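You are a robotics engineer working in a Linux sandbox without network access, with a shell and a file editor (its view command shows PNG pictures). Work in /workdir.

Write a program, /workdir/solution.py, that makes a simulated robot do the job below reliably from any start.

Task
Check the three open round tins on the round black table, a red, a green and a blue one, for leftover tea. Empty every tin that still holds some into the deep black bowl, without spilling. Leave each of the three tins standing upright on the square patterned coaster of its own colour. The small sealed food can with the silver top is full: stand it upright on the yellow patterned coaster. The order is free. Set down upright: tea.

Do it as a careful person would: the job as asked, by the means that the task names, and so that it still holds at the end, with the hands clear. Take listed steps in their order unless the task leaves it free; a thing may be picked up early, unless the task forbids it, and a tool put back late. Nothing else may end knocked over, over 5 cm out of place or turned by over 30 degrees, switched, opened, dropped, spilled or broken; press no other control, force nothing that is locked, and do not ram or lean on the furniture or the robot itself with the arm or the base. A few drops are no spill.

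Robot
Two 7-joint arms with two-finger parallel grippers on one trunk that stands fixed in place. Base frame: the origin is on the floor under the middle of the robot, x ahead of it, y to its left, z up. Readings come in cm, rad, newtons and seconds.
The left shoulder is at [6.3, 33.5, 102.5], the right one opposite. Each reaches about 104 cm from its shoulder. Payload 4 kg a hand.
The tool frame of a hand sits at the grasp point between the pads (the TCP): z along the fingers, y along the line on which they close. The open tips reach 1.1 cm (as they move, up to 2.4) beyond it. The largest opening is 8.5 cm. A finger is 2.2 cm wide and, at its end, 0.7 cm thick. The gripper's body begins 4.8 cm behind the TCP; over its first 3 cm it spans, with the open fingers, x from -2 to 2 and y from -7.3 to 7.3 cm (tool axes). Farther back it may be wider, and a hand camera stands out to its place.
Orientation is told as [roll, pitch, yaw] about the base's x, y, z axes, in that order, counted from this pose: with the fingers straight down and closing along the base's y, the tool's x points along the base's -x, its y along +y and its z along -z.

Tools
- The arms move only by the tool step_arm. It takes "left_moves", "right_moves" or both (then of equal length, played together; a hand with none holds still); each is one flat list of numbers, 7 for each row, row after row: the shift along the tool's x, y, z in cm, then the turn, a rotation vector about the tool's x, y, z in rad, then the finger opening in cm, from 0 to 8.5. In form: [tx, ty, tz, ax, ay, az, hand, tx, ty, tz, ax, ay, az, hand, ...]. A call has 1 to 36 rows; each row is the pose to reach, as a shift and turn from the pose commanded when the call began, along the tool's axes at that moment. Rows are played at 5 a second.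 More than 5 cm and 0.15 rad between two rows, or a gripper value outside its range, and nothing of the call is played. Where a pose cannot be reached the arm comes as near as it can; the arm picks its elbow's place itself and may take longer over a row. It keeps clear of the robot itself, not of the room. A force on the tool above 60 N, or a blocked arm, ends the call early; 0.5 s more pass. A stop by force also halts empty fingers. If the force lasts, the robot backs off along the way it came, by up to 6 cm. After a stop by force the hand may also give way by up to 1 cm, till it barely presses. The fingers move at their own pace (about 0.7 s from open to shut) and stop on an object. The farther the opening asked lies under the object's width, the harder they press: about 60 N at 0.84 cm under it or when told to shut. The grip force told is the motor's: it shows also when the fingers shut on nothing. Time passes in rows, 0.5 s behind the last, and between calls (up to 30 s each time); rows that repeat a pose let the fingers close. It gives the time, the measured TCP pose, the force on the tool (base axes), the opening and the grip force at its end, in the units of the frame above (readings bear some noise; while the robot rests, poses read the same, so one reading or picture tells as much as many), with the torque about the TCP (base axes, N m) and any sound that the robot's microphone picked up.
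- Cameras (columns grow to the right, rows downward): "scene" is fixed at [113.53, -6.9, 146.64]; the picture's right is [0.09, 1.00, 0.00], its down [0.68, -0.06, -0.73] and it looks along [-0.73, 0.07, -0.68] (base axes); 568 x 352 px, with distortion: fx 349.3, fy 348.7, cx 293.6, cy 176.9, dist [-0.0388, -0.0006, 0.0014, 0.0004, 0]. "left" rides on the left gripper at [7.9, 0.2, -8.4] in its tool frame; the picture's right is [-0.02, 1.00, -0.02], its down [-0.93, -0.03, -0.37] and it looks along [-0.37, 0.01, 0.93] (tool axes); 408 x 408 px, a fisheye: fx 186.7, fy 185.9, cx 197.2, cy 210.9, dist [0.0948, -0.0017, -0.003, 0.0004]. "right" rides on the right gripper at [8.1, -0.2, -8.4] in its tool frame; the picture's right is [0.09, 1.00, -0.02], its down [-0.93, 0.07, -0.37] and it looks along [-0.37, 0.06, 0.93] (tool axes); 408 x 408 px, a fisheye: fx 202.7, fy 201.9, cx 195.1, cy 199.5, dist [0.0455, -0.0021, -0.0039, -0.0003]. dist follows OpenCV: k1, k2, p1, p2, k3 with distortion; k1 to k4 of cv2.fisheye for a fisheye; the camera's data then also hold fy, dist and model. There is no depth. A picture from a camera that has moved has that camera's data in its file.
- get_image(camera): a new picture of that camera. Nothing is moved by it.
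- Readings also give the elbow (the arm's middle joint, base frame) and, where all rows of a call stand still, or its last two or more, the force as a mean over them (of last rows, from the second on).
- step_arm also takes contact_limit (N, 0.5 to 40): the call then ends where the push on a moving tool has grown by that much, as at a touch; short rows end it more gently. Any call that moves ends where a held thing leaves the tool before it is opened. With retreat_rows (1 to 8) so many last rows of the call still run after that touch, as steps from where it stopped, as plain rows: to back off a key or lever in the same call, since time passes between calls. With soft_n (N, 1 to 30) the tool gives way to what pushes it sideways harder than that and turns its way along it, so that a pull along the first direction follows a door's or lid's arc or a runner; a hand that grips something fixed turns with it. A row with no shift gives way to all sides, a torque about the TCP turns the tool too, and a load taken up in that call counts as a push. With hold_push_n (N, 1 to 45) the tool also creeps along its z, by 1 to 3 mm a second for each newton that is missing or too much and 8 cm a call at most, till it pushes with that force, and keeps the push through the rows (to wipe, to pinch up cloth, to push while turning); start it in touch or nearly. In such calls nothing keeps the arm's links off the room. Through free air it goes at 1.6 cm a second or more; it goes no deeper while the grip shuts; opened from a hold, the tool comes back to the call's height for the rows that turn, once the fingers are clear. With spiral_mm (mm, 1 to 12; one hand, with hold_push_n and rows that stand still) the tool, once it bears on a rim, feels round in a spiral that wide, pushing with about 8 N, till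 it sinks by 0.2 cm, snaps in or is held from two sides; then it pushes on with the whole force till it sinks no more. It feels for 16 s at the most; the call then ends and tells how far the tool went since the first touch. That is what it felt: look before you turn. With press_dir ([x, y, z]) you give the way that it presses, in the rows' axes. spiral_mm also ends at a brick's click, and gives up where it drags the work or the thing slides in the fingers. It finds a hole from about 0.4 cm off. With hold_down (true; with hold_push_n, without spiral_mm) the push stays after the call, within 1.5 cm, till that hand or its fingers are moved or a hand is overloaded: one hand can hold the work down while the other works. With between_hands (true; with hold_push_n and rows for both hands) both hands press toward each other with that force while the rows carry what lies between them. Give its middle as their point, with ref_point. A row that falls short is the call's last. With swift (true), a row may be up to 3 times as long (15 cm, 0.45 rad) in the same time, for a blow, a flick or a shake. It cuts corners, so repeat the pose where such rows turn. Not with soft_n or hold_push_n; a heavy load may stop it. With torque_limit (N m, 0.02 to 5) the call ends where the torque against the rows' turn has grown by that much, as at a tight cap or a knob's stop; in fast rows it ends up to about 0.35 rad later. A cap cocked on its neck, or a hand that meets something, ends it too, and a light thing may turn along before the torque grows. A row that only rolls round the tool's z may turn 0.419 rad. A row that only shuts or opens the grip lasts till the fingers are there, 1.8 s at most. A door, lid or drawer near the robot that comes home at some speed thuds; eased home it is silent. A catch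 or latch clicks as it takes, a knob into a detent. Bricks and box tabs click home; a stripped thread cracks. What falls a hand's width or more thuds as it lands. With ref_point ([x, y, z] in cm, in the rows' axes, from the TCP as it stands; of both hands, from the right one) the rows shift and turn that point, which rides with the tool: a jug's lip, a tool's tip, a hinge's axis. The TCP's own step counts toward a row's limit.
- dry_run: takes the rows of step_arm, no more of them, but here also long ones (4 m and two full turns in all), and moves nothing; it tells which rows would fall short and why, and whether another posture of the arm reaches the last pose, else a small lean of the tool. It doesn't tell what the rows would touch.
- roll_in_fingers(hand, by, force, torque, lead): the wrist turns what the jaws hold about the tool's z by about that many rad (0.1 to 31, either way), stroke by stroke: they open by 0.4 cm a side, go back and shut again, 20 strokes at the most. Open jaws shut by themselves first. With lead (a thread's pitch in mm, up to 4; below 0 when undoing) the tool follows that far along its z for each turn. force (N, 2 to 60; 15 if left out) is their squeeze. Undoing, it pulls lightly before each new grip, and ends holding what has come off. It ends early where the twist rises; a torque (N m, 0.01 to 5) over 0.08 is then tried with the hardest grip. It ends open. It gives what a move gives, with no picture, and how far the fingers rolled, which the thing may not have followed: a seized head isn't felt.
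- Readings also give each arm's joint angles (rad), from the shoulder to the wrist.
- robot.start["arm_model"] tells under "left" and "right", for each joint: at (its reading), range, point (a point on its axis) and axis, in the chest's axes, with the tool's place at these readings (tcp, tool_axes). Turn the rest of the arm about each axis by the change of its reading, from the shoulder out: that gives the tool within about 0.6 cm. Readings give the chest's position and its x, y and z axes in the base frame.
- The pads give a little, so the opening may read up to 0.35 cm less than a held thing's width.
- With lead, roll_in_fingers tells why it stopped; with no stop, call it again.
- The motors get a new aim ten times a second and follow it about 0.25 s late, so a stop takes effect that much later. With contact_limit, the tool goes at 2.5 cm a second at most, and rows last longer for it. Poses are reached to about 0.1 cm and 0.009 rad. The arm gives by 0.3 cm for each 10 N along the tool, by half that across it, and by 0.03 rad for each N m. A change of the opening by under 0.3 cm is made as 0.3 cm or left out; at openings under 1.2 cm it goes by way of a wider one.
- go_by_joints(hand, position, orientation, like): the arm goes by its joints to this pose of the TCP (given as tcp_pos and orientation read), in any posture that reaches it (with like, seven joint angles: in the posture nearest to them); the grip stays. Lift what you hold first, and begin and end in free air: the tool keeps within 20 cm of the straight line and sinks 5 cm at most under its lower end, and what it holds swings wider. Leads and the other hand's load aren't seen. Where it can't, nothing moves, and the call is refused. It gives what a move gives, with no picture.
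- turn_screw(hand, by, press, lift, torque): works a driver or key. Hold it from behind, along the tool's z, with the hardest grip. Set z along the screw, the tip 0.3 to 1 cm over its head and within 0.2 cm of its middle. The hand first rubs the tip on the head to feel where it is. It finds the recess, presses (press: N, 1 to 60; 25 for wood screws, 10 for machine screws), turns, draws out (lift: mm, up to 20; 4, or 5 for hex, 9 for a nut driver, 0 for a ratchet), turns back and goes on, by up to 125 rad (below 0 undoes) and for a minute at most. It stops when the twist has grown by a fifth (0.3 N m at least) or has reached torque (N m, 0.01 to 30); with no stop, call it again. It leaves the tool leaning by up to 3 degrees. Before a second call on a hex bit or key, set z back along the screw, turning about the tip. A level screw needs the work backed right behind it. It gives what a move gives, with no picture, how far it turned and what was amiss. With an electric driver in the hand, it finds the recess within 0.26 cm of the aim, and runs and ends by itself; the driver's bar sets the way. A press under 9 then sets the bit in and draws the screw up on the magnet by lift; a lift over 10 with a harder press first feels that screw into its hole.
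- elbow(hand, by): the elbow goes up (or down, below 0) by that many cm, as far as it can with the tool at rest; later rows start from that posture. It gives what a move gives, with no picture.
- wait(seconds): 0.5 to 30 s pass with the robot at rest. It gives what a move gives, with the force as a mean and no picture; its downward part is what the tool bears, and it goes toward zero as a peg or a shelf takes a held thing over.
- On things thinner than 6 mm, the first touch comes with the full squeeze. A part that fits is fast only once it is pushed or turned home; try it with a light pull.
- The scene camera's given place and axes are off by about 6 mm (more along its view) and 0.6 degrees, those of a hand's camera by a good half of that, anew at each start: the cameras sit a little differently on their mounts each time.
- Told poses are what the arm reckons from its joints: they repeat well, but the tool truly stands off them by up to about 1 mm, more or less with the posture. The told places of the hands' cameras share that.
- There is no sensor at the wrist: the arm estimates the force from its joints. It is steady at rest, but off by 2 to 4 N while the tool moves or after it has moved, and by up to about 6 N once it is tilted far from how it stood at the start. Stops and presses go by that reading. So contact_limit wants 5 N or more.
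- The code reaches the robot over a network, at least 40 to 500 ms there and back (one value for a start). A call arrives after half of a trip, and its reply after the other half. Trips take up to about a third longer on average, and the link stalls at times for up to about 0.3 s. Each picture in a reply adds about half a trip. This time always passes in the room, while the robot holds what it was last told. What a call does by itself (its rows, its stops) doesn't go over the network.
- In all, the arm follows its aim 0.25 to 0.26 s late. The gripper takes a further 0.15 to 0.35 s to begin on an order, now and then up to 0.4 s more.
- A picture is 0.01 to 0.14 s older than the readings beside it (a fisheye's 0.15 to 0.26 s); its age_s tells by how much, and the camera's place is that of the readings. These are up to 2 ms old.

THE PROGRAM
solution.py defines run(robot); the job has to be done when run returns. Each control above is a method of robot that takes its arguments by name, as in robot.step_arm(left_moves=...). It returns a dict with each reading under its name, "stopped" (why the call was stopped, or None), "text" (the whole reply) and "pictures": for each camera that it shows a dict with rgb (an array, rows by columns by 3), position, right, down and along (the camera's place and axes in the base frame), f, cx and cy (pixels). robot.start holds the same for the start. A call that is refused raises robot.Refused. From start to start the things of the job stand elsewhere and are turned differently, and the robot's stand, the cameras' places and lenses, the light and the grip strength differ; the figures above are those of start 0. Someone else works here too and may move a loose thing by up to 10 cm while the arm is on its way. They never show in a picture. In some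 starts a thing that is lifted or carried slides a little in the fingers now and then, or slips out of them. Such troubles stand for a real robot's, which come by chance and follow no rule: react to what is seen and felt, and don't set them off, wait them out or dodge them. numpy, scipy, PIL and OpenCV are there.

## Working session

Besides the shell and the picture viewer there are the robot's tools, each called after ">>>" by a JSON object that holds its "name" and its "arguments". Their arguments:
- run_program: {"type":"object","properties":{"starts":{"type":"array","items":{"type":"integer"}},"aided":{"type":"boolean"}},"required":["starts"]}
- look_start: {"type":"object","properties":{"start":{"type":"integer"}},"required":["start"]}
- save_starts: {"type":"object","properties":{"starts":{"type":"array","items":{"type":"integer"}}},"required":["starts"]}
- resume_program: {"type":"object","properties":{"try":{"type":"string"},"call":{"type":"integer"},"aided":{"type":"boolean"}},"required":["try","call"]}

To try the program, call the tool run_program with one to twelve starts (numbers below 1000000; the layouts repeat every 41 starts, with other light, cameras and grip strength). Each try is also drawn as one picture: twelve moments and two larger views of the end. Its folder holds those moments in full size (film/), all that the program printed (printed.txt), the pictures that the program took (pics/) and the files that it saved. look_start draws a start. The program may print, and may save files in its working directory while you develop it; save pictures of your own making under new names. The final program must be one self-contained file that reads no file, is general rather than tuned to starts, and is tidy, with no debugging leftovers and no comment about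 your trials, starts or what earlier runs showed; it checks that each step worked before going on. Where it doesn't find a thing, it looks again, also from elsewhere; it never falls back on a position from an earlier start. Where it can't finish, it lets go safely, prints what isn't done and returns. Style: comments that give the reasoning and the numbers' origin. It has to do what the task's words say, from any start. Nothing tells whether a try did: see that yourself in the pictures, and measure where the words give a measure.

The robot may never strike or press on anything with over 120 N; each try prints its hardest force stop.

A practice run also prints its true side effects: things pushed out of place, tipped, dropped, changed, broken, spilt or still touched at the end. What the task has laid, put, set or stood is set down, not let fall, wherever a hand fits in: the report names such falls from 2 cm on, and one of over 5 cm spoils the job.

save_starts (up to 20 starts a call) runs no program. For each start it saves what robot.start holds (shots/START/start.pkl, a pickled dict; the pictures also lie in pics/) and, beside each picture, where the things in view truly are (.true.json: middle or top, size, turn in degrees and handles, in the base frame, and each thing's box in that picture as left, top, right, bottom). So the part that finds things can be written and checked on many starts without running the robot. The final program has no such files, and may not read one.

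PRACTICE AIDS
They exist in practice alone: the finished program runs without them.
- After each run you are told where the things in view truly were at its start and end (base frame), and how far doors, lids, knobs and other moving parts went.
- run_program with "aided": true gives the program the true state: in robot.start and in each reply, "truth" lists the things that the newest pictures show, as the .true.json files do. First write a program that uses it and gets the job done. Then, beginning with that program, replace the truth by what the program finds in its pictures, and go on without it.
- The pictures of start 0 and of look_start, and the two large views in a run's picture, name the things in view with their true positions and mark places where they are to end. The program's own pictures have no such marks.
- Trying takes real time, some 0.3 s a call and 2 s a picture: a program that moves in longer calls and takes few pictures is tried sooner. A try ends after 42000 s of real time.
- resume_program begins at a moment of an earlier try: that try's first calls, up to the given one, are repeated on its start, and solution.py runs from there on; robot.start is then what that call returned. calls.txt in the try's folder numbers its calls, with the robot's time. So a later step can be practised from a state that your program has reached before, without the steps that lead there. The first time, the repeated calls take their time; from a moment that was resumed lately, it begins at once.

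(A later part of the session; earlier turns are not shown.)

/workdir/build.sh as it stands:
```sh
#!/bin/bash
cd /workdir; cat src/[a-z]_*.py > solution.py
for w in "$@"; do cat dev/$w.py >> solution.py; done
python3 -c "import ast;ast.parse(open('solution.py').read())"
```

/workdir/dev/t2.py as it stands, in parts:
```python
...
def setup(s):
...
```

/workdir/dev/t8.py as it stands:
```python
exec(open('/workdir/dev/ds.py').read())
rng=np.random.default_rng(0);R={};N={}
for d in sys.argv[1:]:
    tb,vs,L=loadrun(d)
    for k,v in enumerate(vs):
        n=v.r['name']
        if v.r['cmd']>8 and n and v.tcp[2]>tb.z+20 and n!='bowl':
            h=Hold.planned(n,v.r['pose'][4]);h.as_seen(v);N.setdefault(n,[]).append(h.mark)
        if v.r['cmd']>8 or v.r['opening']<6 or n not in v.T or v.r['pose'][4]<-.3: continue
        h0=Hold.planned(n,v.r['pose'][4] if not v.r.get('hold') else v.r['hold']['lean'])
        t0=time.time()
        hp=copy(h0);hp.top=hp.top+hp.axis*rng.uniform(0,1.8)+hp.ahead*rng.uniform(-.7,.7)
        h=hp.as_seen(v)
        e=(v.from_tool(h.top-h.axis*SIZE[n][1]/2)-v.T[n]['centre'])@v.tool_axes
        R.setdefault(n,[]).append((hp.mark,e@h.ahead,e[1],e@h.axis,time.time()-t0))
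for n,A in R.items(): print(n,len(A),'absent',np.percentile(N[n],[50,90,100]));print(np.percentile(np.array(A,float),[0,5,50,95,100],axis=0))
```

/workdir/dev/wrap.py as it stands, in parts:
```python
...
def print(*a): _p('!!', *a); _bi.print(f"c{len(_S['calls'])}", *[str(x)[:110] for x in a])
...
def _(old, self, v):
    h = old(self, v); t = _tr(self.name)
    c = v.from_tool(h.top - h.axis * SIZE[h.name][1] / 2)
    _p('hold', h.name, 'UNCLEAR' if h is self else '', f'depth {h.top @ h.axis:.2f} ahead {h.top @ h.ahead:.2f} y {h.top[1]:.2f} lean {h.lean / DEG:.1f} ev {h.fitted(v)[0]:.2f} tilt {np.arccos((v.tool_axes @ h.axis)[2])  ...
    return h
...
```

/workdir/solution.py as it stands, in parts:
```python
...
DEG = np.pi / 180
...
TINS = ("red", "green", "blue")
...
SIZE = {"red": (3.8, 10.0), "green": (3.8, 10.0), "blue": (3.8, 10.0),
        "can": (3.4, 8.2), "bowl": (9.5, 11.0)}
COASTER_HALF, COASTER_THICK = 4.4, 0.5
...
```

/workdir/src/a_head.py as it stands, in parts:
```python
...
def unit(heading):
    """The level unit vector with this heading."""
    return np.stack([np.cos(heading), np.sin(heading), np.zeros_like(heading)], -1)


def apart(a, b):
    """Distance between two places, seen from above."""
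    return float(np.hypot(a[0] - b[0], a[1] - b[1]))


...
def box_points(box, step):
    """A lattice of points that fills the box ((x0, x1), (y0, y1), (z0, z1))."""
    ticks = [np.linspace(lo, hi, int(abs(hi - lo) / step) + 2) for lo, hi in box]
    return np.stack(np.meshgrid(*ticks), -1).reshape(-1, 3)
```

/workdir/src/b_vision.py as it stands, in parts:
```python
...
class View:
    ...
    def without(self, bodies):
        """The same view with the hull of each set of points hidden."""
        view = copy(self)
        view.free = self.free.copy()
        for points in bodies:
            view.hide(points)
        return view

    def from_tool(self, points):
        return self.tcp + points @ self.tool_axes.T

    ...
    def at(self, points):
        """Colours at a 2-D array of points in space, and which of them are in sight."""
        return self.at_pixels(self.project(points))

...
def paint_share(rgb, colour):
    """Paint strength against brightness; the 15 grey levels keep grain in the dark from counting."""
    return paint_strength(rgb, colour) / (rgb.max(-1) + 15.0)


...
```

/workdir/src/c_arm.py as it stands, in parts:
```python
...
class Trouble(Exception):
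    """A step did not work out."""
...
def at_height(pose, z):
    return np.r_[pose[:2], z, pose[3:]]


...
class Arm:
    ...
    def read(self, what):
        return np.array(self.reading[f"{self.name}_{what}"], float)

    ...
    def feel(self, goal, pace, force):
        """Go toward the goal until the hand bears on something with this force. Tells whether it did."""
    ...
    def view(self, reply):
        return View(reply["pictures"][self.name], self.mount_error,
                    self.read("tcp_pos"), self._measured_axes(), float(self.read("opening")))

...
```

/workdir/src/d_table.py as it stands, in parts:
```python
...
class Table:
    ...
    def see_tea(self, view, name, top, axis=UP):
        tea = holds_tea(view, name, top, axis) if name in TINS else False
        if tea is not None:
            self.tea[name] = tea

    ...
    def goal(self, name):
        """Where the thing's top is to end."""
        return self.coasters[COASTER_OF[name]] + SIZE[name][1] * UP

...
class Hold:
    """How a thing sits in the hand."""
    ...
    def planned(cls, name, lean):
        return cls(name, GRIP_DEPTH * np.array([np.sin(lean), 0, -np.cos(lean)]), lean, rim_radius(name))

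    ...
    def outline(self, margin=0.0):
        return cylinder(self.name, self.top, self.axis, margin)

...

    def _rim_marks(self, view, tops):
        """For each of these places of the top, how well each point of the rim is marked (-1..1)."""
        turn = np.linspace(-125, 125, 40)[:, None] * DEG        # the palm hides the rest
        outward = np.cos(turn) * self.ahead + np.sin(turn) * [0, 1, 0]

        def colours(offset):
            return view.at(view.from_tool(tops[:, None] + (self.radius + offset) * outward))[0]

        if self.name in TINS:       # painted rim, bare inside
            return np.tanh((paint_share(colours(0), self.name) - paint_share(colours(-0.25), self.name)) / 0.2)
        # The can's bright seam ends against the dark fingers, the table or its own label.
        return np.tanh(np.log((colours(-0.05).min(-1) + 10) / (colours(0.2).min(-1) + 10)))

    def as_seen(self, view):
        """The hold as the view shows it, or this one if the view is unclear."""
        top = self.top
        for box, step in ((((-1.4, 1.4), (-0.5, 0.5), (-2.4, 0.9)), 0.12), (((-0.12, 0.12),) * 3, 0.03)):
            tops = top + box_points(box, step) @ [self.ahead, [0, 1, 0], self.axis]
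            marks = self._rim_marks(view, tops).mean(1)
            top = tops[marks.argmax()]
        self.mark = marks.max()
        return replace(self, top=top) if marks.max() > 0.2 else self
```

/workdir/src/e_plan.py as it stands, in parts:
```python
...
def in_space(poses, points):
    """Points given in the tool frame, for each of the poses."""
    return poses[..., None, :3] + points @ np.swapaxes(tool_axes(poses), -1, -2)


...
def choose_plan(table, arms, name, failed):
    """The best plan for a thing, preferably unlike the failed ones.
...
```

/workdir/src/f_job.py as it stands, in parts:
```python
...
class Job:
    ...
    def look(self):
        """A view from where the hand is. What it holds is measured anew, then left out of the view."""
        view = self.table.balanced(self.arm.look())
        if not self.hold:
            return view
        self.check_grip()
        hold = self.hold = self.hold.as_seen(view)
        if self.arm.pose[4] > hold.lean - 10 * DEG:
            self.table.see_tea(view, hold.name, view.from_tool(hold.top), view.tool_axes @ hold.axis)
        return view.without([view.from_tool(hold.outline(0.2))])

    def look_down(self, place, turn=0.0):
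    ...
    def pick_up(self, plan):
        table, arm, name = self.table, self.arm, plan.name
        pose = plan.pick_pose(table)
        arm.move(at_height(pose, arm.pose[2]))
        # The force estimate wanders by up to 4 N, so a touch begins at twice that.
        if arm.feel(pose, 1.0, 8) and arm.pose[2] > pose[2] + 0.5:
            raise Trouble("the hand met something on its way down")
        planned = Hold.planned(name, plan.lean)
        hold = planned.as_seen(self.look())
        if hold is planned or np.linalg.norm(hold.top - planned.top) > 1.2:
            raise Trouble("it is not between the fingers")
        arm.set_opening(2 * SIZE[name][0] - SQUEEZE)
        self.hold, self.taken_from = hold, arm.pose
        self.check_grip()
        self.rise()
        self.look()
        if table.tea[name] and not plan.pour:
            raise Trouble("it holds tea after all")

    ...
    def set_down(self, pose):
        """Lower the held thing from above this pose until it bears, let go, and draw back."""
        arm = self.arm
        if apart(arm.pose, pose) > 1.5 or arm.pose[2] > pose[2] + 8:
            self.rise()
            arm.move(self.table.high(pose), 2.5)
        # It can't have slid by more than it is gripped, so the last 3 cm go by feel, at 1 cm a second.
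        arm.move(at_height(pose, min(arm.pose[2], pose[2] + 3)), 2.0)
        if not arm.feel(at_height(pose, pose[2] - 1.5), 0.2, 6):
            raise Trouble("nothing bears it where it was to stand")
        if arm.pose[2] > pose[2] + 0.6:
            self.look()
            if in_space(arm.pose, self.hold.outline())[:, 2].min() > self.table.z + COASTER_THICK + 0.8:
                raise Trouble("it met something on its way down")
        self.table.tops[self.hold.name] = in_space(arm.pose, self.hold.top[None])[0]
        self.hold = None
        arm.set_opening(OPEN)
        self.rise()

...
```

View /workdir/view/m.png

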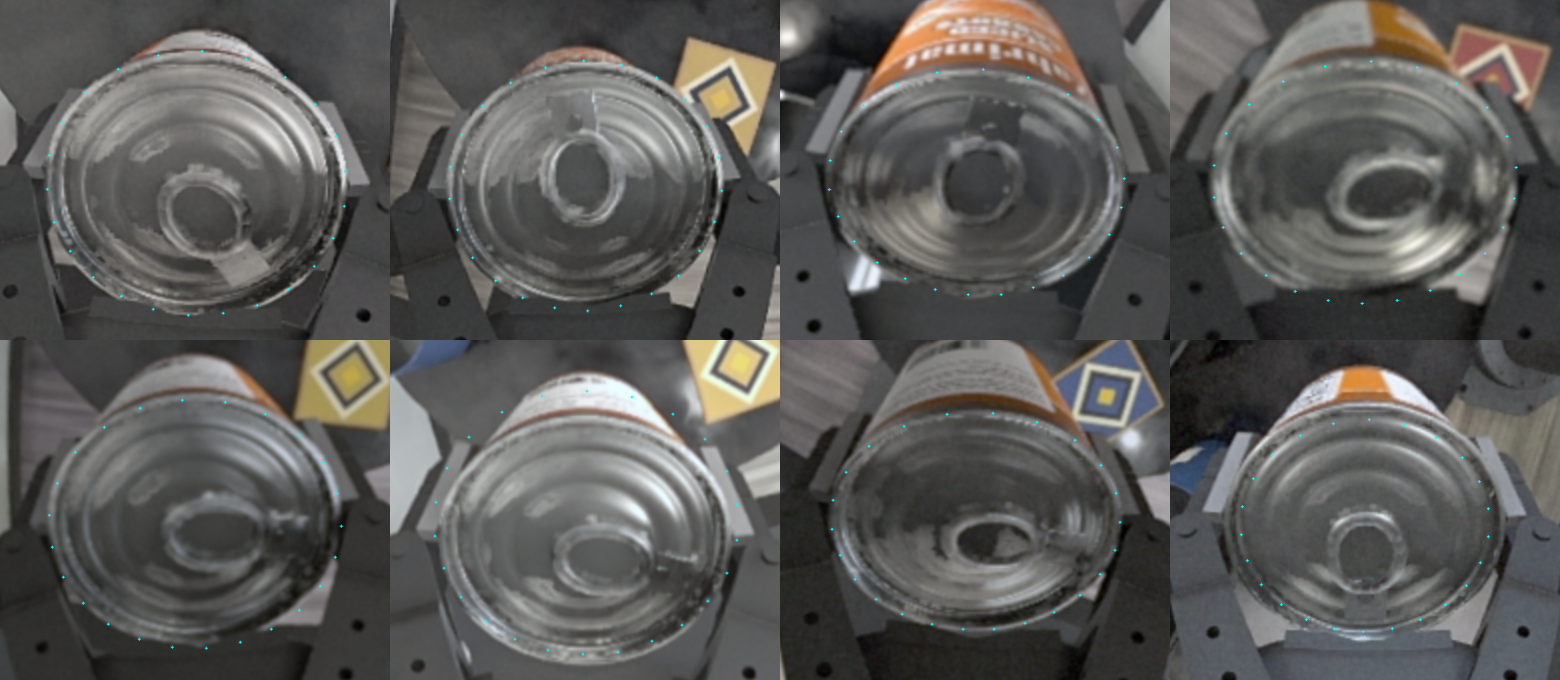

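```bash
cd /workdir && python3 - <<'E'
p='src/d_table.py';s=open(p).read()
a=s.index('    def _rim_marks')
s=s[:a]+'''    def as_seen(self, view):
        """The hold of a tin as the view shows it, or this one if the view is unclear."""
        turn = np.linspace(-125, 125, 40)[:, None] * DEG        # the palm hides the rest of the rim
        outward = np.cos(turn) * self.ahead + np.sin(turn) * [0, 1, 0]
        top = self.top
        for box, step in ((((-2.0, 2.0), (-0.5, 0.5), (-2.6, 0.9)), 0.12), (((-0.12, 0.12),) * 3, 0.03)):
            tops = top + box_points(box, step) @ [self.ahead, [0, 1, 0], self.axis]
            rim, inside = (paint_share(view.at(view.from_tool(tops[:, None] + radius * outward))[0], self.name)
                           for radius in (self.radius, self.radius - 0.25))
            marks = np.tanh((rim - inside) / 0.1).mean(1)       # painted rim, bare inside
            top = tops[marks.argmax()]
        self.mark = marks.max()
        return replace(self, top=top) if marks.max() > 0.5 else self


'''
open(p,'w').write(s)
p='src/f_job.py';s=open(p).read()
s=s.replace('''        hold = self.hold = self.hold.as_seen(view)
        if self.arm.pose[4] > hold.lean - 10 * DEG:
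            self.table.see_tea(view, hold.name, view.from_tool(hold.top), view.tool_axes @ hold.axis)
        return view.without([view.from_tool(hold.outline(0.2))])
''','''        if self.hold.name in TINS:
            hold = self.hold = self.hold.as_seen(view)
            if abs(self.arm.pose[4] - hold.lean) < 10 * DEG:
                self.table.see_tea(view, hold.name, view.from_tool(hold.top), view.tool_axes @ hold.axis)
        return view.without([view.from_tool(self.hold.outline(0.2))])
''')
s=s.replace('''        planned = Hold.planned(name, plan.lean)
        hold = planned.as_seen(self.look())
        if hold is planned or np.linalg.norm(hold.top - planned.top) > 1.2:
            raise Trouble("it is not between the fingers")
''','')
s=s.replace("self.hold, self.taken_from = hold, arm.pose","self.hold, self.taken_from = Hold.planned(name, plan.lean), arm.pose")
s=s.replace('''        if not arm.feel(at_height(pose, pose[2] - 1.5), 0.2, 6):
            raise Trouble("nothing bears it where it was to stand")
        if arm.pose[2] > pose[2] + 0.6:
            self.look()
            if in_space(arm.pose, self.hold.outline())[:, 2].min() > self.table.z + COASTER_THICK + 0.8:
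                raise Trouble("it met something on its way down")
''','''        # An early touch counts only once it has come twice at the same height.
        touched_at = pose[2] + 0.6
        while True:
            if not arm.feel(at_height(pose, pose[2] - 1.5), 0.2, 6):
                raise Trouble("nothing bears it where it was to stand")
            if arm.pose[2] < pose[2] + 0.6 or 0 <= touched_at + 0.1 - arm.pose[2] < 0.6:
                break
            touched_at = arm.pose[2]
''')
open(p,'w').write(s)
E
sed -i 's/ ev {h.fitted(v)\[0\]:.2f}/ mark {self.mark:.2f}/' dev/wrap.py
sed -i "s/n!='bowl'/n in TINS/; s/or n not in v.T/or n not in v.T or n=='can'/" dev/t8.py
python3 dev/t8.py runs/005_* runs/004_start2 | grep -A1 absent; ./build.sh wrap
```

```text
blue 25 absent [0.27 0.34 0.43]
[[ 0.97 -0.17 -0.09 -0.23  0.08]
--
green 30 absent [0.29 0.36 0.44]
[[ 0.77 -0.23 -0.11 -0.31  0.08]
--
red 21 absent [0.25 0.28 0.29]
[[ 0.97 -0.15 -0.17 -0.27  0.08]
```

>>> {"name": "run_program", "arguments": {"starts": [5,10,16,9], "aided": true}}

```text
start 5: the program crashed; ended at 76 s after 32 calls; force stops 0; side effects: none; picture: runs/006_start5/film.png
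truly, at the start (base frame, cm): thyme tea caddy middle [67.7, -8.1, 77.5], turned 95.0 degrees; deep bowl middle [56.9, 11.3, 78.1], turned 126.0 degrees; carpet-pattern coaster middle [76.4, 16.1, 72.8], turned 108.0 degrees; green tea caddy middle [53.8, -9.4, 77.5], turned 95.0 degrees; carpet-pattern coaster middle [77.4, 2.4, 72.8], turned -95.0 degrees; black tea caddy middle [49.5, 25.3, 77.5], turned 95.0 degrees; carpet-pattern coaster middle [42.0, -1.0, 72.8], turned -112.0 degrees; can of vegetables middle [40.2, 12.1, 76.6], turned 21.0 degrees; carpet-pattern coaster middle [67.7, 25.8, 72.8], turned -106.0 degrees
truly, at the end (base frame, cm): thyme tea caddy middle [67.7, -8.1, 77.5], turned 95.0 degrees; deep bowl middle [56.9, 11.3, 78.1], turned 126.0 degrees; carpet-pattern coaster middle [76.4, 16.1, 72.8], turned 108.0 degrees; green tea caddy middle [53.8, -9.4, 77.5], turned 95.0 degrees; carpet-pattern coaster middle [77.4, 2.4, 72.8], turned -95.0 degrees; black tea caddy middle [49.5, 25.3, 77.5], turned 95.0 degrees; carpet-pattern coaster middle [42.0, -1.0, 72.8], turned -112.0 degrees; can of vegetables middle [40.2, 12.1, 76.6], turned 21.0 degrees; carpet-pattern coaster middle [67.7, 25.8, 72.8], turned -106.0 degrees; black side table middle [59.3, 6.2, 36.2], turned 95.0 degrees
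Traceback (most recent call last):
  File "solution.py", line 1345, in run
    try: _run(_Rb(robot))
         ~~~~^^^^^^^^^^^^
  File "solution.py", line 1265, in run
    job.work()
    ~~~~~~~~^^
  File "solution.py", line 1299, in <lambda>
    old = getattr(cls, name); setattr(cls, name, lambda *a, **k: f(old, *a, **k))
                                                                 ~^^^^^^^^^^^^^^
  File "solution.py", line 1312, in _
    def _(old, self): _S['job'] = self; return old(self)
                                               ~~~^^^^^^
  File "solution.py", line 1245, in work
    self.survey()
    ~~~~~~~~~~~^^
  File "solution.py", line 1070, in survey
    evidence, top = find_upright(views[-len(SURVEY):], name, table.middle, table.radius, table.z)
                    ~~~~~~~~~~~~^^^^^^^^^^^^^^^^^^^^^^^^^^^^^^^^^^^^^^^^^^^^^^^^^^^^^^^^^^^^^^^^^
  File "solution.py", line 367, in find_upright
    if score[i] > found[0][0] and rim_evidence(views, name, grid[i], radius)[0] > 0.12:
                                  ~~~~~~~~~~~~^^^^^^^^^^^^^^^^^^^^^^^^^^^^^^
  File "solution.py", line 345, in rim_evidence
    marked = light[:, on].max(1) > 1.3 * light[:, shifts <= -3].min(1) + 3
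                                                  ^^^^^^
NameError: name 'shifts' is not defined

start 10: the program crashed; ended at 81 s after 32 calls; force stops 0; side effects: none; picture: runs/006_start10/film.png
truly, at the start (base frame, cm): thyme tea caddy middle [52.5, -26.1, 78.1], turned 83.0 degrees; deep bowl middle [47.0, -7.8, 78.7], turned -127.0 degrees; carpet-pattern coaster middle [59.2, 7.2, 73.4], turned -90.0 degrees; green tea caddy middle [38.6, -24.4, 78.1], turned 83.0 degrees; carpet-pattern coaster middle [29.0, -12.7, 73.4], turned 74.0 degrees; black tea caddy middle [41.7, 10.4, 78.1], turned 83.0 degrees; carpet-pattern coaster middle [66.6, -4.2, 73.4], turned -131.0 degrees; can of vegetables middle [30.2, 2.0, 77.2], turned -60.0 degrees; carpet-pattern coaster middle [64.4, -16.9, 73.4], turned -122.0 degrees
truly, at the end (base frame, cm): thyme tea caddy middle [52.5, -26.1, 78.1], turned 83.0 degrees; deep bowl middle [47.0, -7.8, 78.7], turned -127.0 degrees; carpet-pattern coaster middle [59.2, 7.2, 73.4], turned -90.0 degrees; green tea caddy middle [38.6, -24.4, 78.1], turned 83.0 degrees; carpet-pattern coaster middle [29.0, -12.7, 73.4], turned 74.0 degrees; black tea caddy middle [41.7, 10.4, 78.1], turned 83.0 degrees; carpet-pattern coaster middle [66.6, -4.2, 73.4], turned -131.0 degrees; can of vegetables middle [30.2, 2.0, 77.2], turned -60.0 degrees; carpet-pattern coaster middle [64.4, -16.9, 73.4], turned -122.0 degrees; black side table middle [47.3, -10.4, 36.8], turned 83.0 degrees
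Traceback (most recent call last):
  File "solution.py", line 1345, in run
    try: _run(_Rb(robot))
         ~~~~^^^^^^^^^^^^
  File "solution.py", line 1265, in run
    job.work()
    ~~~~~~~~^^
  File "solution.py", line 1299, in <lambda>
    old = getattr(cls, name); setattr(cls, name, lambda *a, **k: f(old, *a, **k))
                                                                 ~^^^^^^^^^^^^^^
  File "solution.py", line 1312, in _
    def _(old, self): _S['job'] = self; return old(self)
                                               ~~~^^^^^^
  File "solution.py", line 1245, in work
    self.survey()
    ~~~~~~~~~~~^^
  File "solution.py", line 1070, in survey
    evidence, top = find_upright(views[-len(SURVEY):], name, table.middle, table.radius, table.z)
                    ~~~~~~~~~~~~^^^^^^^^^^^^^^^^^^^^^^^^^^^^^^^^^^^^^^^^^^^^^^^^^^^^^^^^^^^^^^^^^
  File "solution.py", line 367, in find_upright
    if score[i] > found[0][0] and rim_evidence(views, name, grid[i], radius)[0] > 0.12:
                                  ~~~~~~~~~~~~^^^^^^^^^^^^^^^^^^^^^^^^^^^^^^
  File "solution.py", line 345, in rim_evidence
    marked = light[:, on].max(1) > 1.3 * light[:, shifts <= -3].min(1) + 3
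                                                  ^^^^^^
NameError: name 'shifts' is not defined

start 16: the program crashed; ended at 80 s after 32 calls; force stops 0; side effects: none; picture: runs/006_start16/film.png
truly, at the start (base frame, cm): thyme tea caddy middle [54.7, -3.7, 77.8], turned 96.0 degrees; deep bowl middle [46.7, 14.1, 78.3], turned 48.0 degrees; carpet-pattern coaster middle [64.3, 7.7, 73.0], turned 96.0 degrees; green tea caddy middle [40.8, -5.1, 77.8], turned 96.0 degrees; carpet-pattern coaster middle [63.6, 20.7, 73.0], turned -85.0 degrees; black tea caddy middle [36.3, 29.7, 77.8], turned 96.0 degrees; carpet-pattern coaster middle [28.6, 4.2, 73.0], turned -85.0 degrees; can of vegetables middle [27.7, 16.5, 76.9], turned -65.0 degrees; carpet-pattern coaster middle [53.9, 30.3, 73.0], turned -65.0 degrees
truly, at the end (base frame, cm): thyme tea caddy middle [54.7, -3.7, 77.8], turned 96.0 degrees; deep bowl middle [46.7, 14.1, 78.3], turned 48.0 degrees; carpet-pattern coaster middle [64.3, 7.7, 73.0], turned 96.0 degrees; green tea caddy middle [40.8, -5.1, 77.8], turned 96.0 degrees; carpet-pattern coaster middle [63.6, 20.7, 73.0], turned -85.0 degrees; black tea caddy middle [36.3, 29.7, 77.8], turned 96.0 degrees; carpet-pattern coaster middle [28.6, 4.2, 73.0], turned -85.0 degrees; can of vegetables middle [27.7, 16.5, 76.9], turned -65.0 degrees; carpet-pattern coaster middle [53.9, 30.3, 73.0], turned -65.0 degrees; black side table middle [46.3, 10.6, 36.4], turned 96.0 degrees
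Traceback (most recent call last):
  File "solution.py", line 1345, in run
    try: _run(_Rb(robot))
         ~~~~^^^^^^^^^^^^
  File "solution.py", line 1265, in run
    job.work()
    ~~~~~~~~^^
  File "solution.py", line 1299, in <lambda>
    old = getattr(cls, name); setattr(cls, name, lambda *a, **k: f(old, *a, **k))
                                                                 ~^^^^^^^^^^^^^^
  File "solution.py", line 1312, in _
    def _(old, self): _S['job'] = self; return old(self)
                                               ~~~^^^^^^
  File "solution.py", line 1245, in work
    self.survey()
    ~~~~~~~~~~~^^
  File "solution.py", line 1070, in survey
    evidence, top = find_upright(views[-len(SURVEY):], name, table.middle, table.radius, table.z)
                    ~~~~~~~~~~~~^^^^^^^^^^^^^^^^^^^^^^^^^^^^^^^^^^^^^^^^^^^^^^^^^^^^^^^^^^^^^^^^^
  File "solution.py", line 367, in find_upright
    if score[i] > found[0][0] and rim_evidence(views, name, grid[i], radius)[0] > 0.12:
                                  ~~~~~~~~~~~~^^^^^^^^^^^^^^^^^^^^^^^^^^^^^^
  File "solution.py", line 345, in rim_evidence
    marked = light[:, on].max(1) > 1.3 * light[:, shifts <= -3].min(1) + 3
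                                                  ^^^^^^
NameError: name 'shifts' is not defined

start 9: the program crashed; ended at 77 s after 32 calls; force stops 0; side effects: none; picture: runs/006_start9/film.png
truly, at the start (base frame, cm): thyme tea caddy middle [69.3, -12.9, 77.3], turned 95.0 degrees; deep bowl middle [61.8, 4.4, 77.8], turned -4.0 degrees; carpet-pattern coaster middle [79.4, -2.3, 72.5], turned 87.0 degrees; green tea caddy middle [55.3, -14.1, 77.3], turned 95.0 degrees; carpet-pattern coaster middle [78.1, 10.4, 72.5], turned -80.0 degrees; black tea caddy middle [51.3, 20.7, 77.3], turned 95.0 degrees; carpet-pattern coaster middle [43.3, -5.4, 72.5], turned -99.0 degrees; can of vegetables middle [41.1, 8.4, 76.4], turned -85.0 degrees; carpet-pattern coaster middle [69.7, 21.2, 72.5], turned 76.0 degrees
truly, at the end (base frame, cm): thyme tea caddy middle [69.3, -12.9, 77.3], turned 95.0 degrees; deep bowl middle [61.8, 4.4, 77.8], turned -4.0 degrees; carpet-pattern coaster middle [79.4, -2.3, 72.5], turned 87.0 degrees; green tea caddy middle [55.3, -14.1, 77.3], turned 95.0 degrees; carpet-pattern coaster middle [78.1, 10.4, 72.5], turned -80.0 degrees; black tea caddy middle [51.3, 20.7, 77.3], turned 95.0 degrees; carpet-pattern coaster middle [43.3, -5.4, 72.5], turned -99.0 degrees; can of vegetables middle [41.1, 8.4, 76.4], turned -85.0 degrees; carpet-pattern coaster middle [69.7, 21.2, 72.5], turned 76.0 degrees; black side table middle [61.0, 1.4, 36.0], turned 95.0 degrees
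Traceback (most recent call last):
  File "solution.py", line 1345, in run
    try: _run(_Rb(robot))
         ~~~~^^^^^^^^^^^^
  File "solution.py", line 1265, in run
    job.work()
    ~~~~~~~~^^
  File "solution.py", line 1299, in <lambda>
    old = getattr(cls, name); setattr(cls, name, lambda *a, **k: f(old, *a, **k))
                                                                 ~^^^^^^^^^^^^^^
  File "solution.py", line 1312, in _
    def _(old, self): _S['job'] = self; return old(self)
                                               ~~~^^^^^^
  File "solution.py", line 1245, in work
    self.survey()
    ~~~~~~~~~~~^^
  File "solution.py", line 1070, in survey
    evidence, top = find_upright(views[-len(SURVEY):], name, table.middle, table.radius, table.z)
                    ~~~~~~~~~~~~^^^^^^^^^^^^^^^^^^^^^^^^^^^^^^^^^^^^^^^^^^^^^^^^^^^^^^^^^^^^^^^^^
  File "solution.py", line 367, in find_upright
    if score[i] > found[0][0] and rim_evidence(views, name, grid[i], radius)[0] > 0.12:
                                  ~~~~~~~~~~~~^^^^^^^^^^^^^^^^^^^^^^^^^^^^^^
  File "solution.py", line 345, in rim_evidence
    marked = light[:, on].max(1) > 1.3 * light[:, shifts <= -3].min(1) + 3
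                                                  ^^^^^^
NameError: name 'shifts' is not defined
```

```bash
cd /workdir && sed -i 's/light\[:, shifts <= -3\]/light[:, rim.shifts <= -3]/' src/b_vision.py && cat > dev/lint.py <<'E'
import symtable,builtins,sys,re
src=open('/workdir/solution.py').read();t=symtable.symtable(src,'s','exec')
G={s.get_name() for s in t.get_symbols() if s.is_assigned() or s.is_imported() or s.is_namespace()}|set(dir(builtins))
def walk(t):
    for s in t.get_symbols():
        if s.is_global() and s.is_referenced() and s.get_name() not in G: print('UNDEFINED',t.get_name(),s.get_name())
    for c in t.get_children(): walk(c)
walk(t)
for n in set(re.findall(r'def (\w+)',src))|(G-set(dir(builtins))):
    if len(re.findall(r'\b'+n+r'\b',src))<2 and n not in('run','__init__'): print('UNUSED',n)
E
echo 'python3 dev/lint.py' >> build.sh; ./build.sh wrap; wc -l src/*
```

```text
UNUSED __getattr__
   63 src/a_head.py
  338 src/b_vision.py
  246 src/c_arm.py
  162 src/d_table.py
  155 src/e_plan.py
  306 src/f_job.py
 1270 total
```

>>> {"name": "run_program", "arguments": {"starts": [5], "aided": true}}

```text
start 5: the program ran to its end; ended at 380 s after 211 calls; force stops 0; side effects: none; picture: runs/007_start5/film.png
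truly, at the start (base frame, cm): thyme tea caddy middle [67.7, -8.1, 77.5], turned 95.0 degrees; deep bowl middle [56.9, 11.3, 78.1], turned 126.0 degrees; carpet-pattern coaster middle [76.4, 16.1, 72.8], turned 108.0 degrees; green tea caddy middle [53.8, -9.4, 77.5], turned 95.0 degrees; carpet-pattern coaster middle [77.4, 2.4, 72.8], turned -95.0 degrees; black tea caddy middle [49.5, 25.3, 77.5], turned 95.0 degrees; carpet-pattern coaster middle [42.0, -1.0, 72.8], turned -112.0 degrees; can of vegetables middle [40.2, 12.1, 76.6], turned 21.0 degrees; carpet-pattern coaster middle [67.7, 25.8, 72.8], turned -106.0 degrees
truly, at the end (base frame, cm): thyme tea caddy middle [76.4, 16.0, 78.0], turned 85.0 degrees; deep bowl middle [56.9, 11.3, 78.1], turned 126.0 degrees; carpet-pattern coaster middle [76.4, 16.1, 72.8], turned 108.0 degrees; green tea caddy middle [77.5, 2.2, 78.0], turned 174.0 degrees; carpet-pattern coaster middle [77.5, 2.3, 72.8], turned -95.0 degrees; black tea caddy middle [41.9, -1.2, 78.0], turned 52.0 degrees; carpet-pattern coaster middle [42.0, -1.0, 72.8], turned -112.0 degrees; can of vegetables middle [67.7, 25.8, 77.1], turned -84.0 degrees; carpet-pattern coaster middle [67.7, 25.8, 72.8], turned -106.0 degrees
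truly, parts that move: sink cupboard left door turns from 0 (shut) to 100 (open) degrees: 0 at the start, 0 to 0 on the way, 0 at the end
```

```bash
cd /workdir && cut -c1-170 runs/007_start5/debug.txt
```

```text
c32 v11 t75 cal z 72.5 72.49 [72.5, 83.6] [59.12  6.25 72.49] 28.0 [array([-0.1 ,  0.67,  0.54,  0.09, -0.06,  0.01]), array([ 0.47, -0.08, -0.93,  0.1 , -0.06,  0.14])]
c35 v12 t86 see red [-0.23  0.14  0.18] jump 0.5 True
c38 v13 t90 see green [-0.14  0.09  0.17] jump 0.1 True
c41 v14 t94 see blue [-0.01 -0.02  0.39] jump 0.1 False
c45 v15 t104 see can [0.18 0.07 0.36] jump 0.2 False
c49 v16 t108 see can [0.07 0.02 0.27] jump 0.1 False
c49 v16 t108 PLAN can False left [ 10.  60. -70.]
c53 v16 t115 feel False 0.0 [-0.1  0.1 -0.5]
c68 v18 t138 feel True 1.54 [-0.6 -0.4 -2.5]
c74 v19 t147 see can [ 0.08 -0.04  0.05] jump 0.1 False
c74 v19 t147 on_coaster can True
c77 v20 t153 see blue [0.2  0.01 0.28] jump 0.3 False
c81 v21 t157 see blue [0.1  0.2  0.07] jump 0.2 False
c81 v21 t157 PLAN blue False left [ 15. -40. -50.]
c85 v21 t163 feel False 0.0 [-0.8  1.   0. ]
c90 v22 t170 hold blue  depth 2.55 ahead -0.10 y 0.07 lean 15.0 mark 0.98 tilt 0.1 true 0 err [-0.11  0.15 -0.04]
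c94 v23 t175 hold blue  depth 2.53 ahead -0.06 y 0.00 lean 15.0 mark 0.99 tilt 9.8 true 10 err [ 0.14  0.13 -0.02]
c100 v23 t186 feel True 1.45 [-1.6 -0.2  0. ]
c106 v24 t195 see blue [ 0.27 -0.16 -0.33] jump 0.3 False
c106 v24 t195 on_coaster blue True
c109 v25 t203 see green [0.06 0.15 0.11] jump 0.1 True
c113 v26 t207 see green [0.14 0.11 0.  ] jump 0.1 True
c113 v26 t207 PLAN green True left [ 30. -90. -30.]
c117 v26 t213 feel False 0.0 [-0.3  0.7  0.4]
c122 v27 t219 hold green  depth 2.53 ahead 0.04 y 0.10 lean 30.0 mark 0.87 tilt 0.1 true 0 err [ 0.15  0.14 -0.1 ]
c128 v28 t229 hold green  depth 2.43 ahead 0.05 y -0.00 lean 30.0 mark 0.91 tilt 20.0 true 20 err [ 0.19  0.18 -0.21]
c139 v29 t258 hold green  depth 2.44 ahead 0.04 y 0.02 lean 30.0 mark 0.90 tilt 0.3 true 0 err [-0.03  0.22 -0.23]
c143 v30 t263 hold green  depth 2.66 ahead -0.00 y -0.00 lean 30.0 mark 0.89 tilt 24.9 true 25 err [-0.03  0.14  0.07]
c149 v30 t274 feel True 1.59 [-1.4  0.8  0.1]
c155 v31 t283 see green [-0.05  0.27 -0.12] jump 0.2 False
c155 v31 t283 on_coaster green True
c158 v32 t287 see red [-0.08  0.14  0.19] jump 0.3 True
c162 v33 t291 see red [-0.01  0.2   0.13] jump 0.1 True
c162 v33 t291 PLAN red True left [ 30. -20. -50.]
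c166 v33 t297 feel False 0.0 [-0.9  1.4  0.1]
c171 v34 t303 hold red  depth 2.46 ahead 0.07 y -0.01 lean 30.0 mark 0.99 tilt 0.2 true 0 err [ 0.    0.17 -0.13]
c177 v35 t314 hold red  depth 2.44 ahead 0.05 y 0.06 lean 30.0 mark 0.99 tilt 20.0 true 20 err [-0.02  0.2  -0.07]
c188 v36 t342 hold red  depth 2.48 ahead 0.01 y -0.01 lean 30.0 mark 0.99 tilt 0.1 true 0 err [ 0.09  0.24 -0.09]
c192 v37 t347 hold red  depth 2.54 ahead 0.09 y 0.00 lean 30.0 mark 0.99 tilt 25.1 true 25 err [0.07 0.22 0.02]
c198 v37 t358 feel True 1.51 [-0.7 -0.7  0.3]
c204 v38 t368 see red [ 0.03  0.17 -0.37] jump 0.1 False
c204 v38 t368 on_coaster red True
c207 v39 t372 on_coaster can True
c207 v39 t372 see blue NOT jump 0.0 False
c207 v39 t372 on_coaster blue False
c210 v40 t376 on_coaster blue True
c210 v40 t376 on_coaster green True
c210 v40 t376 see red [ 0.25  0.39 -0.17] jump 0.3 False
c210 v40 t376 on_coaster red True
c211 v40 t380 left elbow max rel 35.5 views 41
```

>>> {"name": "run_program", "arguments": {"starts": [10,16,9,17,42,48], "aided": true}}

```text
start 10: the program ran to its end; ended at 420 s after 211 calls; force stops 0; side effects: none; picture: runs/008_start10/film.png
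truly, at the start (base frame, cm): thyme tea caddy middle [52.5, -26.1, 78.1], turned 83.0 degrees; deep bowl middle [47.0, -7.8, 78.7], turned -127.0 degrees; carpet-pattern coaster middle [59.2, 7.2, 73.4], turned -90.0 degrees; green tea caddy middle [38.6, -24.4, 78.1], turned 83.0 degrees; carpet-pattern coaster middle [29.0, -12.7, 73.4], turned 74.0 degrees; black tea caddy middle [41.7, 10.4, 78.1], turned 83.0 degrees; carpet-pattern coaster middle [66.6, -4.2, 73.4], turned -131.0 degrees; can of vegetables middle [30.2, 2.0, 77.2], turned -60.0 degrees; carpet-pattern coaster middle [64.4, -16.9, 73.4], turned -122.0 degrees
truly, at the end (base frame, cm): thyme tea caddy middle [59.3, 7.1, 78.6], turned 102.0 degrees; deep bowl middle [47.0, -7.8, 78.7], turned -127.0 degrees; carpet-pattern coaster middle [59.2, 7.2, 73.4], turned -90.0 degrees; green tea caddy middle [29.0, -12.7, 78.6], turned 70.0 degrees; carpet-pattern coaster middle [28.9, -12.7, 73.4], turned 74.0 degrees; black tea caddy middle [66.6, -4.3, 78.6], turned 64.0 degrees; carpet-pattern coaster middle [66.6, -4.3, 73.4], turned -131.0 degrees; can of vegetables middle [64.2, -17.0, 77.7], turned -54.0 degrees; carpet-pattern coaster middle [64.4, -16.9, 73.4], turned -122.0 degrees
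truly, parts that move: sink cupboard left door turns from 0 (shut) to 100 (open) degrees: 0 at the start, 0 to 0 on the way, 0 at the end

start 16: the program ran to its end; ended at 409 s after 211 calls; force stops 0; side effects: none; picture: runs/008_start16/film.png
truly, at the start (base frame, cm): thyme tea caddy middle [54.7, -3.7, 77.8], turned 96.0 degrees; deep bowl middle [46.7, 14.1, 78.3], turned 48.0 degrees; carpet-pattern coaster middle [64.3, 7.7, 73.0], turned 96.0 degrees; green tea caddy middle [40.8, -5.1, 77.8], turned 96.0 degrees; carpet-pattern coaster middle [63.6, 20.7, 73.0], turned -85.0 degrees; black tea caddy middle [36.3, 29.7, 77.8], turned 96.0 degrees; carpet-pattern coaster middle [28.6, 4.2, 73.0], turned -85.0 degrees; can of vegetables middle [27.7, 16.5, 76.9], turned -65.0 degrees; carpet-pattern coaster middle [53.9, 30.3, 73.0], turned -65.0 degrees
truly, at the end (base frame, cm): thyme tea caddy middle [64.2, 7.8, 78.2], turned 99.0 degrees; deep bowl middle [46.7, 14.1, 78.3], turned 48.0 degrees; carpet-pattern coaster middle [64.3, 7.7, 73.0], turned 96.0 degrees; green tea caddy middle [63.6, 20.5, 78.2], turned 130.0 degrees; carpet-pattern coaster middle [63.6, 20.7, 73.0], turned -85.0 degrees; black tea caddy middle [28.6, 4.4, 78.2], turned 90.0 degrees; carpet-pattern coaster middle [28.6, 4.3, 73.0], turned -85.0 degrees; can of vegetables middle [53.9, 30.4, 77.3], turned -21.0 degrees; carpet-pattern coaster middle [53.9, 30.3, 73.0], turned -65.0 degrees
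truly, parts that move: sink cupboard left door turns from 0 (shut) to 100 (open) degrees: 0 at the start, 0 to 0 on the way, 0 at the end

start 9: the program ran to its end; ended at 398 s after 214 calls; force stops 0; side effects: none; picture: runs/008_start9/film.png
truly, at the start (base frame, cm): thyme tea caddy middle [69.3, -12.9, 77.3], turned 95.0 degrees; deep bowl middle [61.8, 4.4, 77.8], turned -4.0 degrees; carpet-pattern coaster middle [79.4, -2.3, 72.5], turned 87.0 degrees; green tea caddy middle [55.3, -14.1, 77.3], turned 95.0 degrees; carpet-pattern coaster middle [78.1, 10.4, 72.5], turned -80.0 degrees; black tea caddy middle [51.3, 20.7, 77.3], turned 95.0 degrees; carpet-pattern coaster middle [43.3, -5.4, 72.5], turned -99.0 degrees; can of vegetables middle [41.1, 8.4, 76.4], turned -85.0 degrees; carpet-pattern coaster middle [69.7, 21.2, 72.5], turned 76.0 degrees
truly, at the end (base frame, cm): thyme tea caddy middle [79.4, -2.3, 77.8], turned 100.0 degrees; deep bowl middle [61.9, 4.4, 77.8], turned -4.0 degrees; carpet-pattern coaster middle [79.4, -2.3, 72.5], turned 87.0 degrees; green tea caddy middle [78.2, 10.4, 77.8], turned 172.0 degrees; carpet-pattern coaster middle [78.1, 10.4, 72.5], turned -80.0 degrees; black tea caddy middle [43.4, -5.3, 77.8], turned 92.0 degrees; carpet-pattern coaster middle [43.3, -5.4, 72.5], turned -99.0 degrees; can of vegetables middle [69.7, 21.2, 76.9], turned -80.0 degrees; carpet-pattern coaster middle [69.7, 21.2, 72.5], turned 76.0 degrees
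truly, parts that move: sink cupboard left door turns from 0 (shut) to 100 (open) degrees: 0 at the start, 0 to 0 on the way, 0 at the end

start 17: the program ran to its end; ended at 348 s after 211 calls; force stops 0; side effects: none; picture: runs/008_start17/film.png
truly, at the start (base frame, cm): thyme tea caddy middle [68.8, -10.4, 76.8], turned 90.0 degrees; deep bowl middle [63.2, 8.3, 77.4], turned 156.0 degrees; carpet-pattern coaster middle [43.4, -0.1, 72.1], turned -73.0 degrees; green tea caddy middle [54.8, -10.5, 76.8], turned 90.0 degrees; carpet-pattern coaster middle [80.3, -0.5, 72.1], turned -108.0 degrees; black tea caddy middle [53.7, 24.5, 76.8], turned 90.0 degrees; carpet-pattern coaster middle [71.9, 23.6, 72.1], turned 97.0 degrees; can of vegetables middle [43.0, 13.0, 75.9], turned 49.0 degrees; carpet-pattern coaster middle [79.4, 12.5, 72.1], turned -81.0 degrees
truly, at the end (base frame, cm): thyme tea caddy middle [43.4, -0.1, 77.3], turned -7.0 degrees; deep bowl middle [63.2, 8.3, 77.4], turned 156.0 degrees; carpet-pattern coaster middle [43.4, -0.1, 72.1], turned -73.0 degrees; green tea caddy middle [80.2, -0.6, 77.3], turned 178.0 degrees; carpet-pattern coaster middle [80.3, -0.5, 72.1], turned -108.0 degrees; black tea caddy middle [72.2, 23.4, 77.3], turned 122.0 degrees; carpet-pattern coaster middle [71.9, 23.6, 72.1], turned 97.0 degrees; can of vegetables middle [79.3, 12.5, 76.4], turned 1.0 degrees; carpet-pattern coaster middle [79.4, 12.5, 72.1], turned -81.0 degrees
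truly, parts that move: sink cupboard left door turns from 0 (shut) to 100 (open) degrees: 0 at the start, 0 to 0 on the way, 0 at the end

start 42: the program ran to its end; ended at 360 s after 221 calls; force stops 0; side effects: none; picture: runs/008_start42/film.png
truly, at the start (base frame, cm): thyme tea caddy middle [66.3, -19.7, 77.6], turned 91.0 degrees; deep bowl middle [59.6, -2.9, 78.1], turned -5.0 degrees; carpet-pattern coaster middle [40.9, -9.8, 72.9], turned -86.0 degrees; green tea caddy middle [52.3, -19.8, 77.6], turned 91.0 degrees; carpet-pattern coaster middle [77.0, -9.9, 72.9], turned -95.0 degrees; black tea caddy middle [50.9, 15.2, 77.6], turned 91.0 degrees; carpet-pattern coaster middle [76.9, 3.6, 72.9], turned -84.0 degrees; can of vegetables middle [39.6, 4.3, 76.7], turned -11.0 degrees; carpet-pattern coaster middle [68.9, 13.9, 72.9], turned 64.0 degrees
truly, at the end (base frame, cm): thyme tea caddy middle [41.0, -9.6, 78.1], turned 83.0 degrees; deep bowl middle [59.6, -2.9, 78.1], turned -5.0 degrees; carpet-pattern coaster middle [40.9, -9.8, 72.9], turned -86.0 degrees; green tea caddy middle [77.2, -9.6, 78.1], turned 75.0 degrees; carpet-pattern coaster middle [77.0, -9.9, 72.9], turned -95.0 degrees; black tea caddy middle [77.2, 3.5, 78.1], turned 60.0 degrees; carpet-pattern coaster middle [76.8, 3.6, 72.9], turned -84.0 degrees; can of vegetables middle [68.5, 13.8, 77.2], turned -7.0 degrees; carpet-pattern coaster middle [68.9, 13.9, 72.9], turned 64.0 degrees
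truly, parts that move: sink cupboard left door turns from 0 (shut) to 100 (open) degrees: 0 at the start, 0 to 0 on the way, 0 at the end

start 48: the program ran to its end; ended at 352 s after 218 calls; force stops 0; side effects: none; picture: runs/008_start48/film.png
truly, at the start (base frame, cm): thyme tea caddy middle [58.5, -20.2, 77.4], turned 89.0 degrees; deep bowl middle [51.4, -3.1, 77.9], turned 110.0 degrees; carpet-pattern coaster middle [61.5, 13.5, 72.7], turned -68.0 degrees; green tea caddy middle [44.5, -20.0, 77.4], turned 89.0 degrees; carpet-pattern coaster middle [69.6, 2.2, 72.7], turned -75.0 degrees; black tea caddy middle [43.9, 15.0, 77.4], turned 89.0 degrees; carpet-pattern coaster middle [34.1, -10.0, 72.7], turned -91.0 degrees; can of vegetables middle [35.0, 4.1, 76.5], turned -52.0 degrees; carpet-pattern coaster middle [69.4, -10.6, 72.7], turned -86.0 degrees
truly, at the end (base frame, cm): thyme tea caddy middle [61.4, 13.6, 77.9], turned 86.0 degrees; deep bowl middle [51.4, -3.1, 77.9], turned 110.0 degrees; carpet-pattern coaster middle [61.5, 13.5, 72.7], turned -68.0 degrees; green tea caddy middle [69.6, 2.2, 77.9], turned 59.0 degrees; carpet-pattern coaster middle [69.6, 2.2, 72.7], turned -75.0 degrees; black tea caddy middle [34.2, -9.9, 77.9], turned 91.0 degrees; carpet-pattern coaster middle [34.1, -10.0, 72.7], turned -91.0 degrees; can of vegetables middle [69.3, -10.6, 77.0], turned 26.0 degrees; carpet-pattern coaster middle [69.4, -10.6, 72.7], turned -86.0 degrees
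truly, parts that move: sink cupboard left door turns from 0 (shut) to 100 (open) degrees: 0 at the start, 0 to 0 on the way, 0 at the end
```

```bash
cd /workdir && cat > dev/sum.py <<'E'
import sys,re,os
for d in sys.argv[1:]:
    L=open(d+'/debug.txt').read().split('\n');print('==',d,L[-2][:70])
    for l in L:
        m=re.search(r'depth (\S+) ahead (\S+) .* mark (\S+) tilt (\S+)(?: true (\S+) err \[(.*)\])?',l)
        f=re.search(r'feel (\w+) (\S+)',l)
        c=re.search(r'cal z (\S+) (\S+) \[(\S+),',l)
        if re.search('!!|CALL|REFUSED|JUMP|UNCLEAR|Error',l) or (m and (abs(float(m[1])-2.6)>.45 or abs(float(m[2]))>.45 or float(m[3])<.7 or (m[5] and abs(float(m[4])-float(m[5]))>2))) \
           or (f and f[1]=='True' and abs(float(f[2])-1.5)>.45) or (c and (abs(float(c[1])-float(c[3]))>2.6 or abs(float(c[2])-float(c[3]))>.25)): print('  ',l[:150])
E
python3 dev/sum.py runs/008_*
```

```text
== runs/008_start10 c211 v39 t420 left elbow max rel 43.7 views 40
   c124 v27 t243 hold green  depth 2.14 ahead 0.04 y 0.13 lean 30.0 mark 0.82 tilt 0.2 true 0 err [-0.03 -0.11 -0.41]
== runs/008_start16 c211 v39 t409 left elbow max rel 31.6 views 40
== runs/008_start17 c211 v40 t348 left elbow max rel 37.8 views 41
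   c143 v30 t238 hold green  depth 2.35 ahead 0.04 y -0.16 lean 30.0 mark 0.66 tilt 25.1 true 25 err [-0.04  0.2  -0.15]
   c177 v35 t286 see bowl [0.05 0.18 0.11] jump 1.1 JUMP False
== runs/008_start42 c221 v43 t360 left elbow max rel 37.8 views 44
== runs/008_start48 c218 v41 t352 left elbow max rel 38.2 views 42
   c81 v21 t143 see blue [-0.13 -0.05  0.03] jump 10.0 JUMP False
== runs/008_start9 c214 v40 t398 left elbow max rel 32.5 views 41
```

```bash
cd /workdir && cat > dev/t9.py <<'E'
__name__='x';exec(open('/workdir/dev/t2.py').read())
rng=np.random.default_rng(1);bad=0;N=0;W=[]
for s in range(20):
    tb,arms=setup(s);T0=dict(tb.tops)
    for rep in range(12):
        who=['blue','can','blue','can','green','red'][rep%6]
        for _ in range(1000):
            p=T0[who]+rng.uniform(3,10)*unit(np.float64(rng.uniform(0,7)));r=SIZE[who][0]
            if apart(p,tb.middle)<28-r and all(apart(p,t)>r+SIZE[n][0]+.5 for n,t in T0.items() if n!=who) and all(apart(p,c)>r+4.6 for c in tb.coasters.values()): break
        else: continue
        tb.tops=dict(T0);tb.tops[who]=p;todo=list(ORDER);w=0;N+=1
        for rnd in range(3):
            for n in list(todo):
                try: w=max(w,choose_plan(tb,arms,n,[]).info[0]);tb.tops[n]=tb.goal(n);todo.remove(n)
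                except Trouble: pass
        W.append(w)
        if todo: bad+=1;print(s,who,p[:2],(p-tb.middle)[:2],todo,{n:round(apart(p,t)-r-SIZE[n][0],1) for n,t in tb.tops.items() if n!=who})
print(bad,N,np.percentile(W,[50,90,99]))
E
time python3 dev/t9.py; grep -h " see " runs/008_*/debug.txt | python3 -c "
import sys,re,numpy as np
for l in sys.stdin:
    m=re.search(r'\[(.*)\]',l)
    if m and np.hypot(*map(float,m[1].split()[:2]))>.5 or 'NOT' in l: print(l.strip()[:70])
" | head -40
```

```text
17 red [78.55 -9.33] [ 16.85 -13.63] ['red'] {'green': 1.4, 'blue': 26.0, 'can': 14.6, 'bowl': 10.1}
1 240 [0.46 1.14 1.76]
c145 v30 t289 see bowl [-0.65  0.15  0.08] jump 0.2 False
c45 v15 t98 see bowl [-0.3   0.47  0.15] jump 0.7 False
c158 v32 t263 see bowl [-0.85 -0.49  0.55] jump 0.7 False
c207 v39 t340 see red NOT jump 0.0 False
c44 v15 t90 see can NOT jump 0.0 None
c47 v16 t93 see can NOT jump 0.0 None
c50 v17 t97 see can NOT jump 0.0 None
c57 v19 t111 see bowl [-0.48  0.3   0.19] jump 0.6 False
c61 v20 t114 see can [0.33 0.39 0.23] jump 0.4 False
c220 v43 t357 see blue [ 0.58  0.11 -0.34] jump 0.2 False
c220 v43 t357 see green [ 0.61 -0.24 -0.33] jump 0.4 False
c168 v34 t274 see green [ 0.23  0.46 -0.14] jump 0.4 False
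real	3m25.230s
user	3m24.082s
sys	0m0.191s
```

>>> {"name": "save_starts", "arguments": {"starts": [82,83,84,85,86,87,88,89,90,91,92,93,94,95,96,97,98,99,100,101]}}

```text
shots/82: start.pkl, pics/000_scene.true.json, pics/000_right.true.json, pics/000_left.true.json
shots/83: start.pkl, pics/000_scene.true.json, pics/000_right.true.json, pics/000_left.true.json
shots/84: start.pkl, pics/000_scene.true.json, pics/000_right.true.json, pics/000_left.true.json
shots/85: start.pkl, pics/000_scene.true.json, pics/000_right.true.json, pics/000_left.true.json
shots/86: start.pkl, pics/000_scene.true.json, pics/000_right.true.json, pics/000_left.true.json
shots/87: start.pkl, pics/000_scene.true.json, pics/000_right.true.json, pics/000_left.true.json
shots/88: start.pkl, pics/000_scene.true.json, pics/000_right.true.json, pics/000_left.true.json
shots/89: start.pkl, pics/000_scene.true.json, pics/000_right.true.json, pics/000_left.true.json
shots/90: start.pkl, pics/000_scene.true.json, pics/000_right.true.json, pics/000_left.true.json
shots/91: start.pkl, pics/000_scene.true.json, pics/000_right.true.json, pics/000_left.true.json
shots/92: start.pkl, pics/000_scene.true.json, pics/000_right.true.json, pics/000_left.true.json
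shots/93: start.pkl, pics/000_scene.true.json, pics/000_right.true.json, pics/000_left.true.json
shots/94: start.pkl, pics/000_scene.true.json, pics/000_right.true.json, pics/000_left.true.json
shots/95: start.pkl, pics/000_scene.true.json, pics/000_right.true.json, pics/000_left.true.json
shots/96: start.pkl, pics/000_scene.true.json, pics/000_right.true.json, pics/000_left.true.json
shots/97: start.pkl, pics/000_scene.true.json, pics/000_right.true.json, pics/000_left.true.json
shots/98: start.pkl, pics/000_scene.true.json, pics/000_right.true.json, pics/000_left.true.json
shots/99: start.pkl, pics/000_scene.true.json, pics/000_right.true.json, pics/000_left.true.json
shots/100: start.pkl, pics/000_scene.true.json, pics/000_right.true.json, pics/000_left.true.json
shots/101: start.pkl, pics/000_scene.true.json, pics/000_right.true.json, pics/000_left.true.json
```

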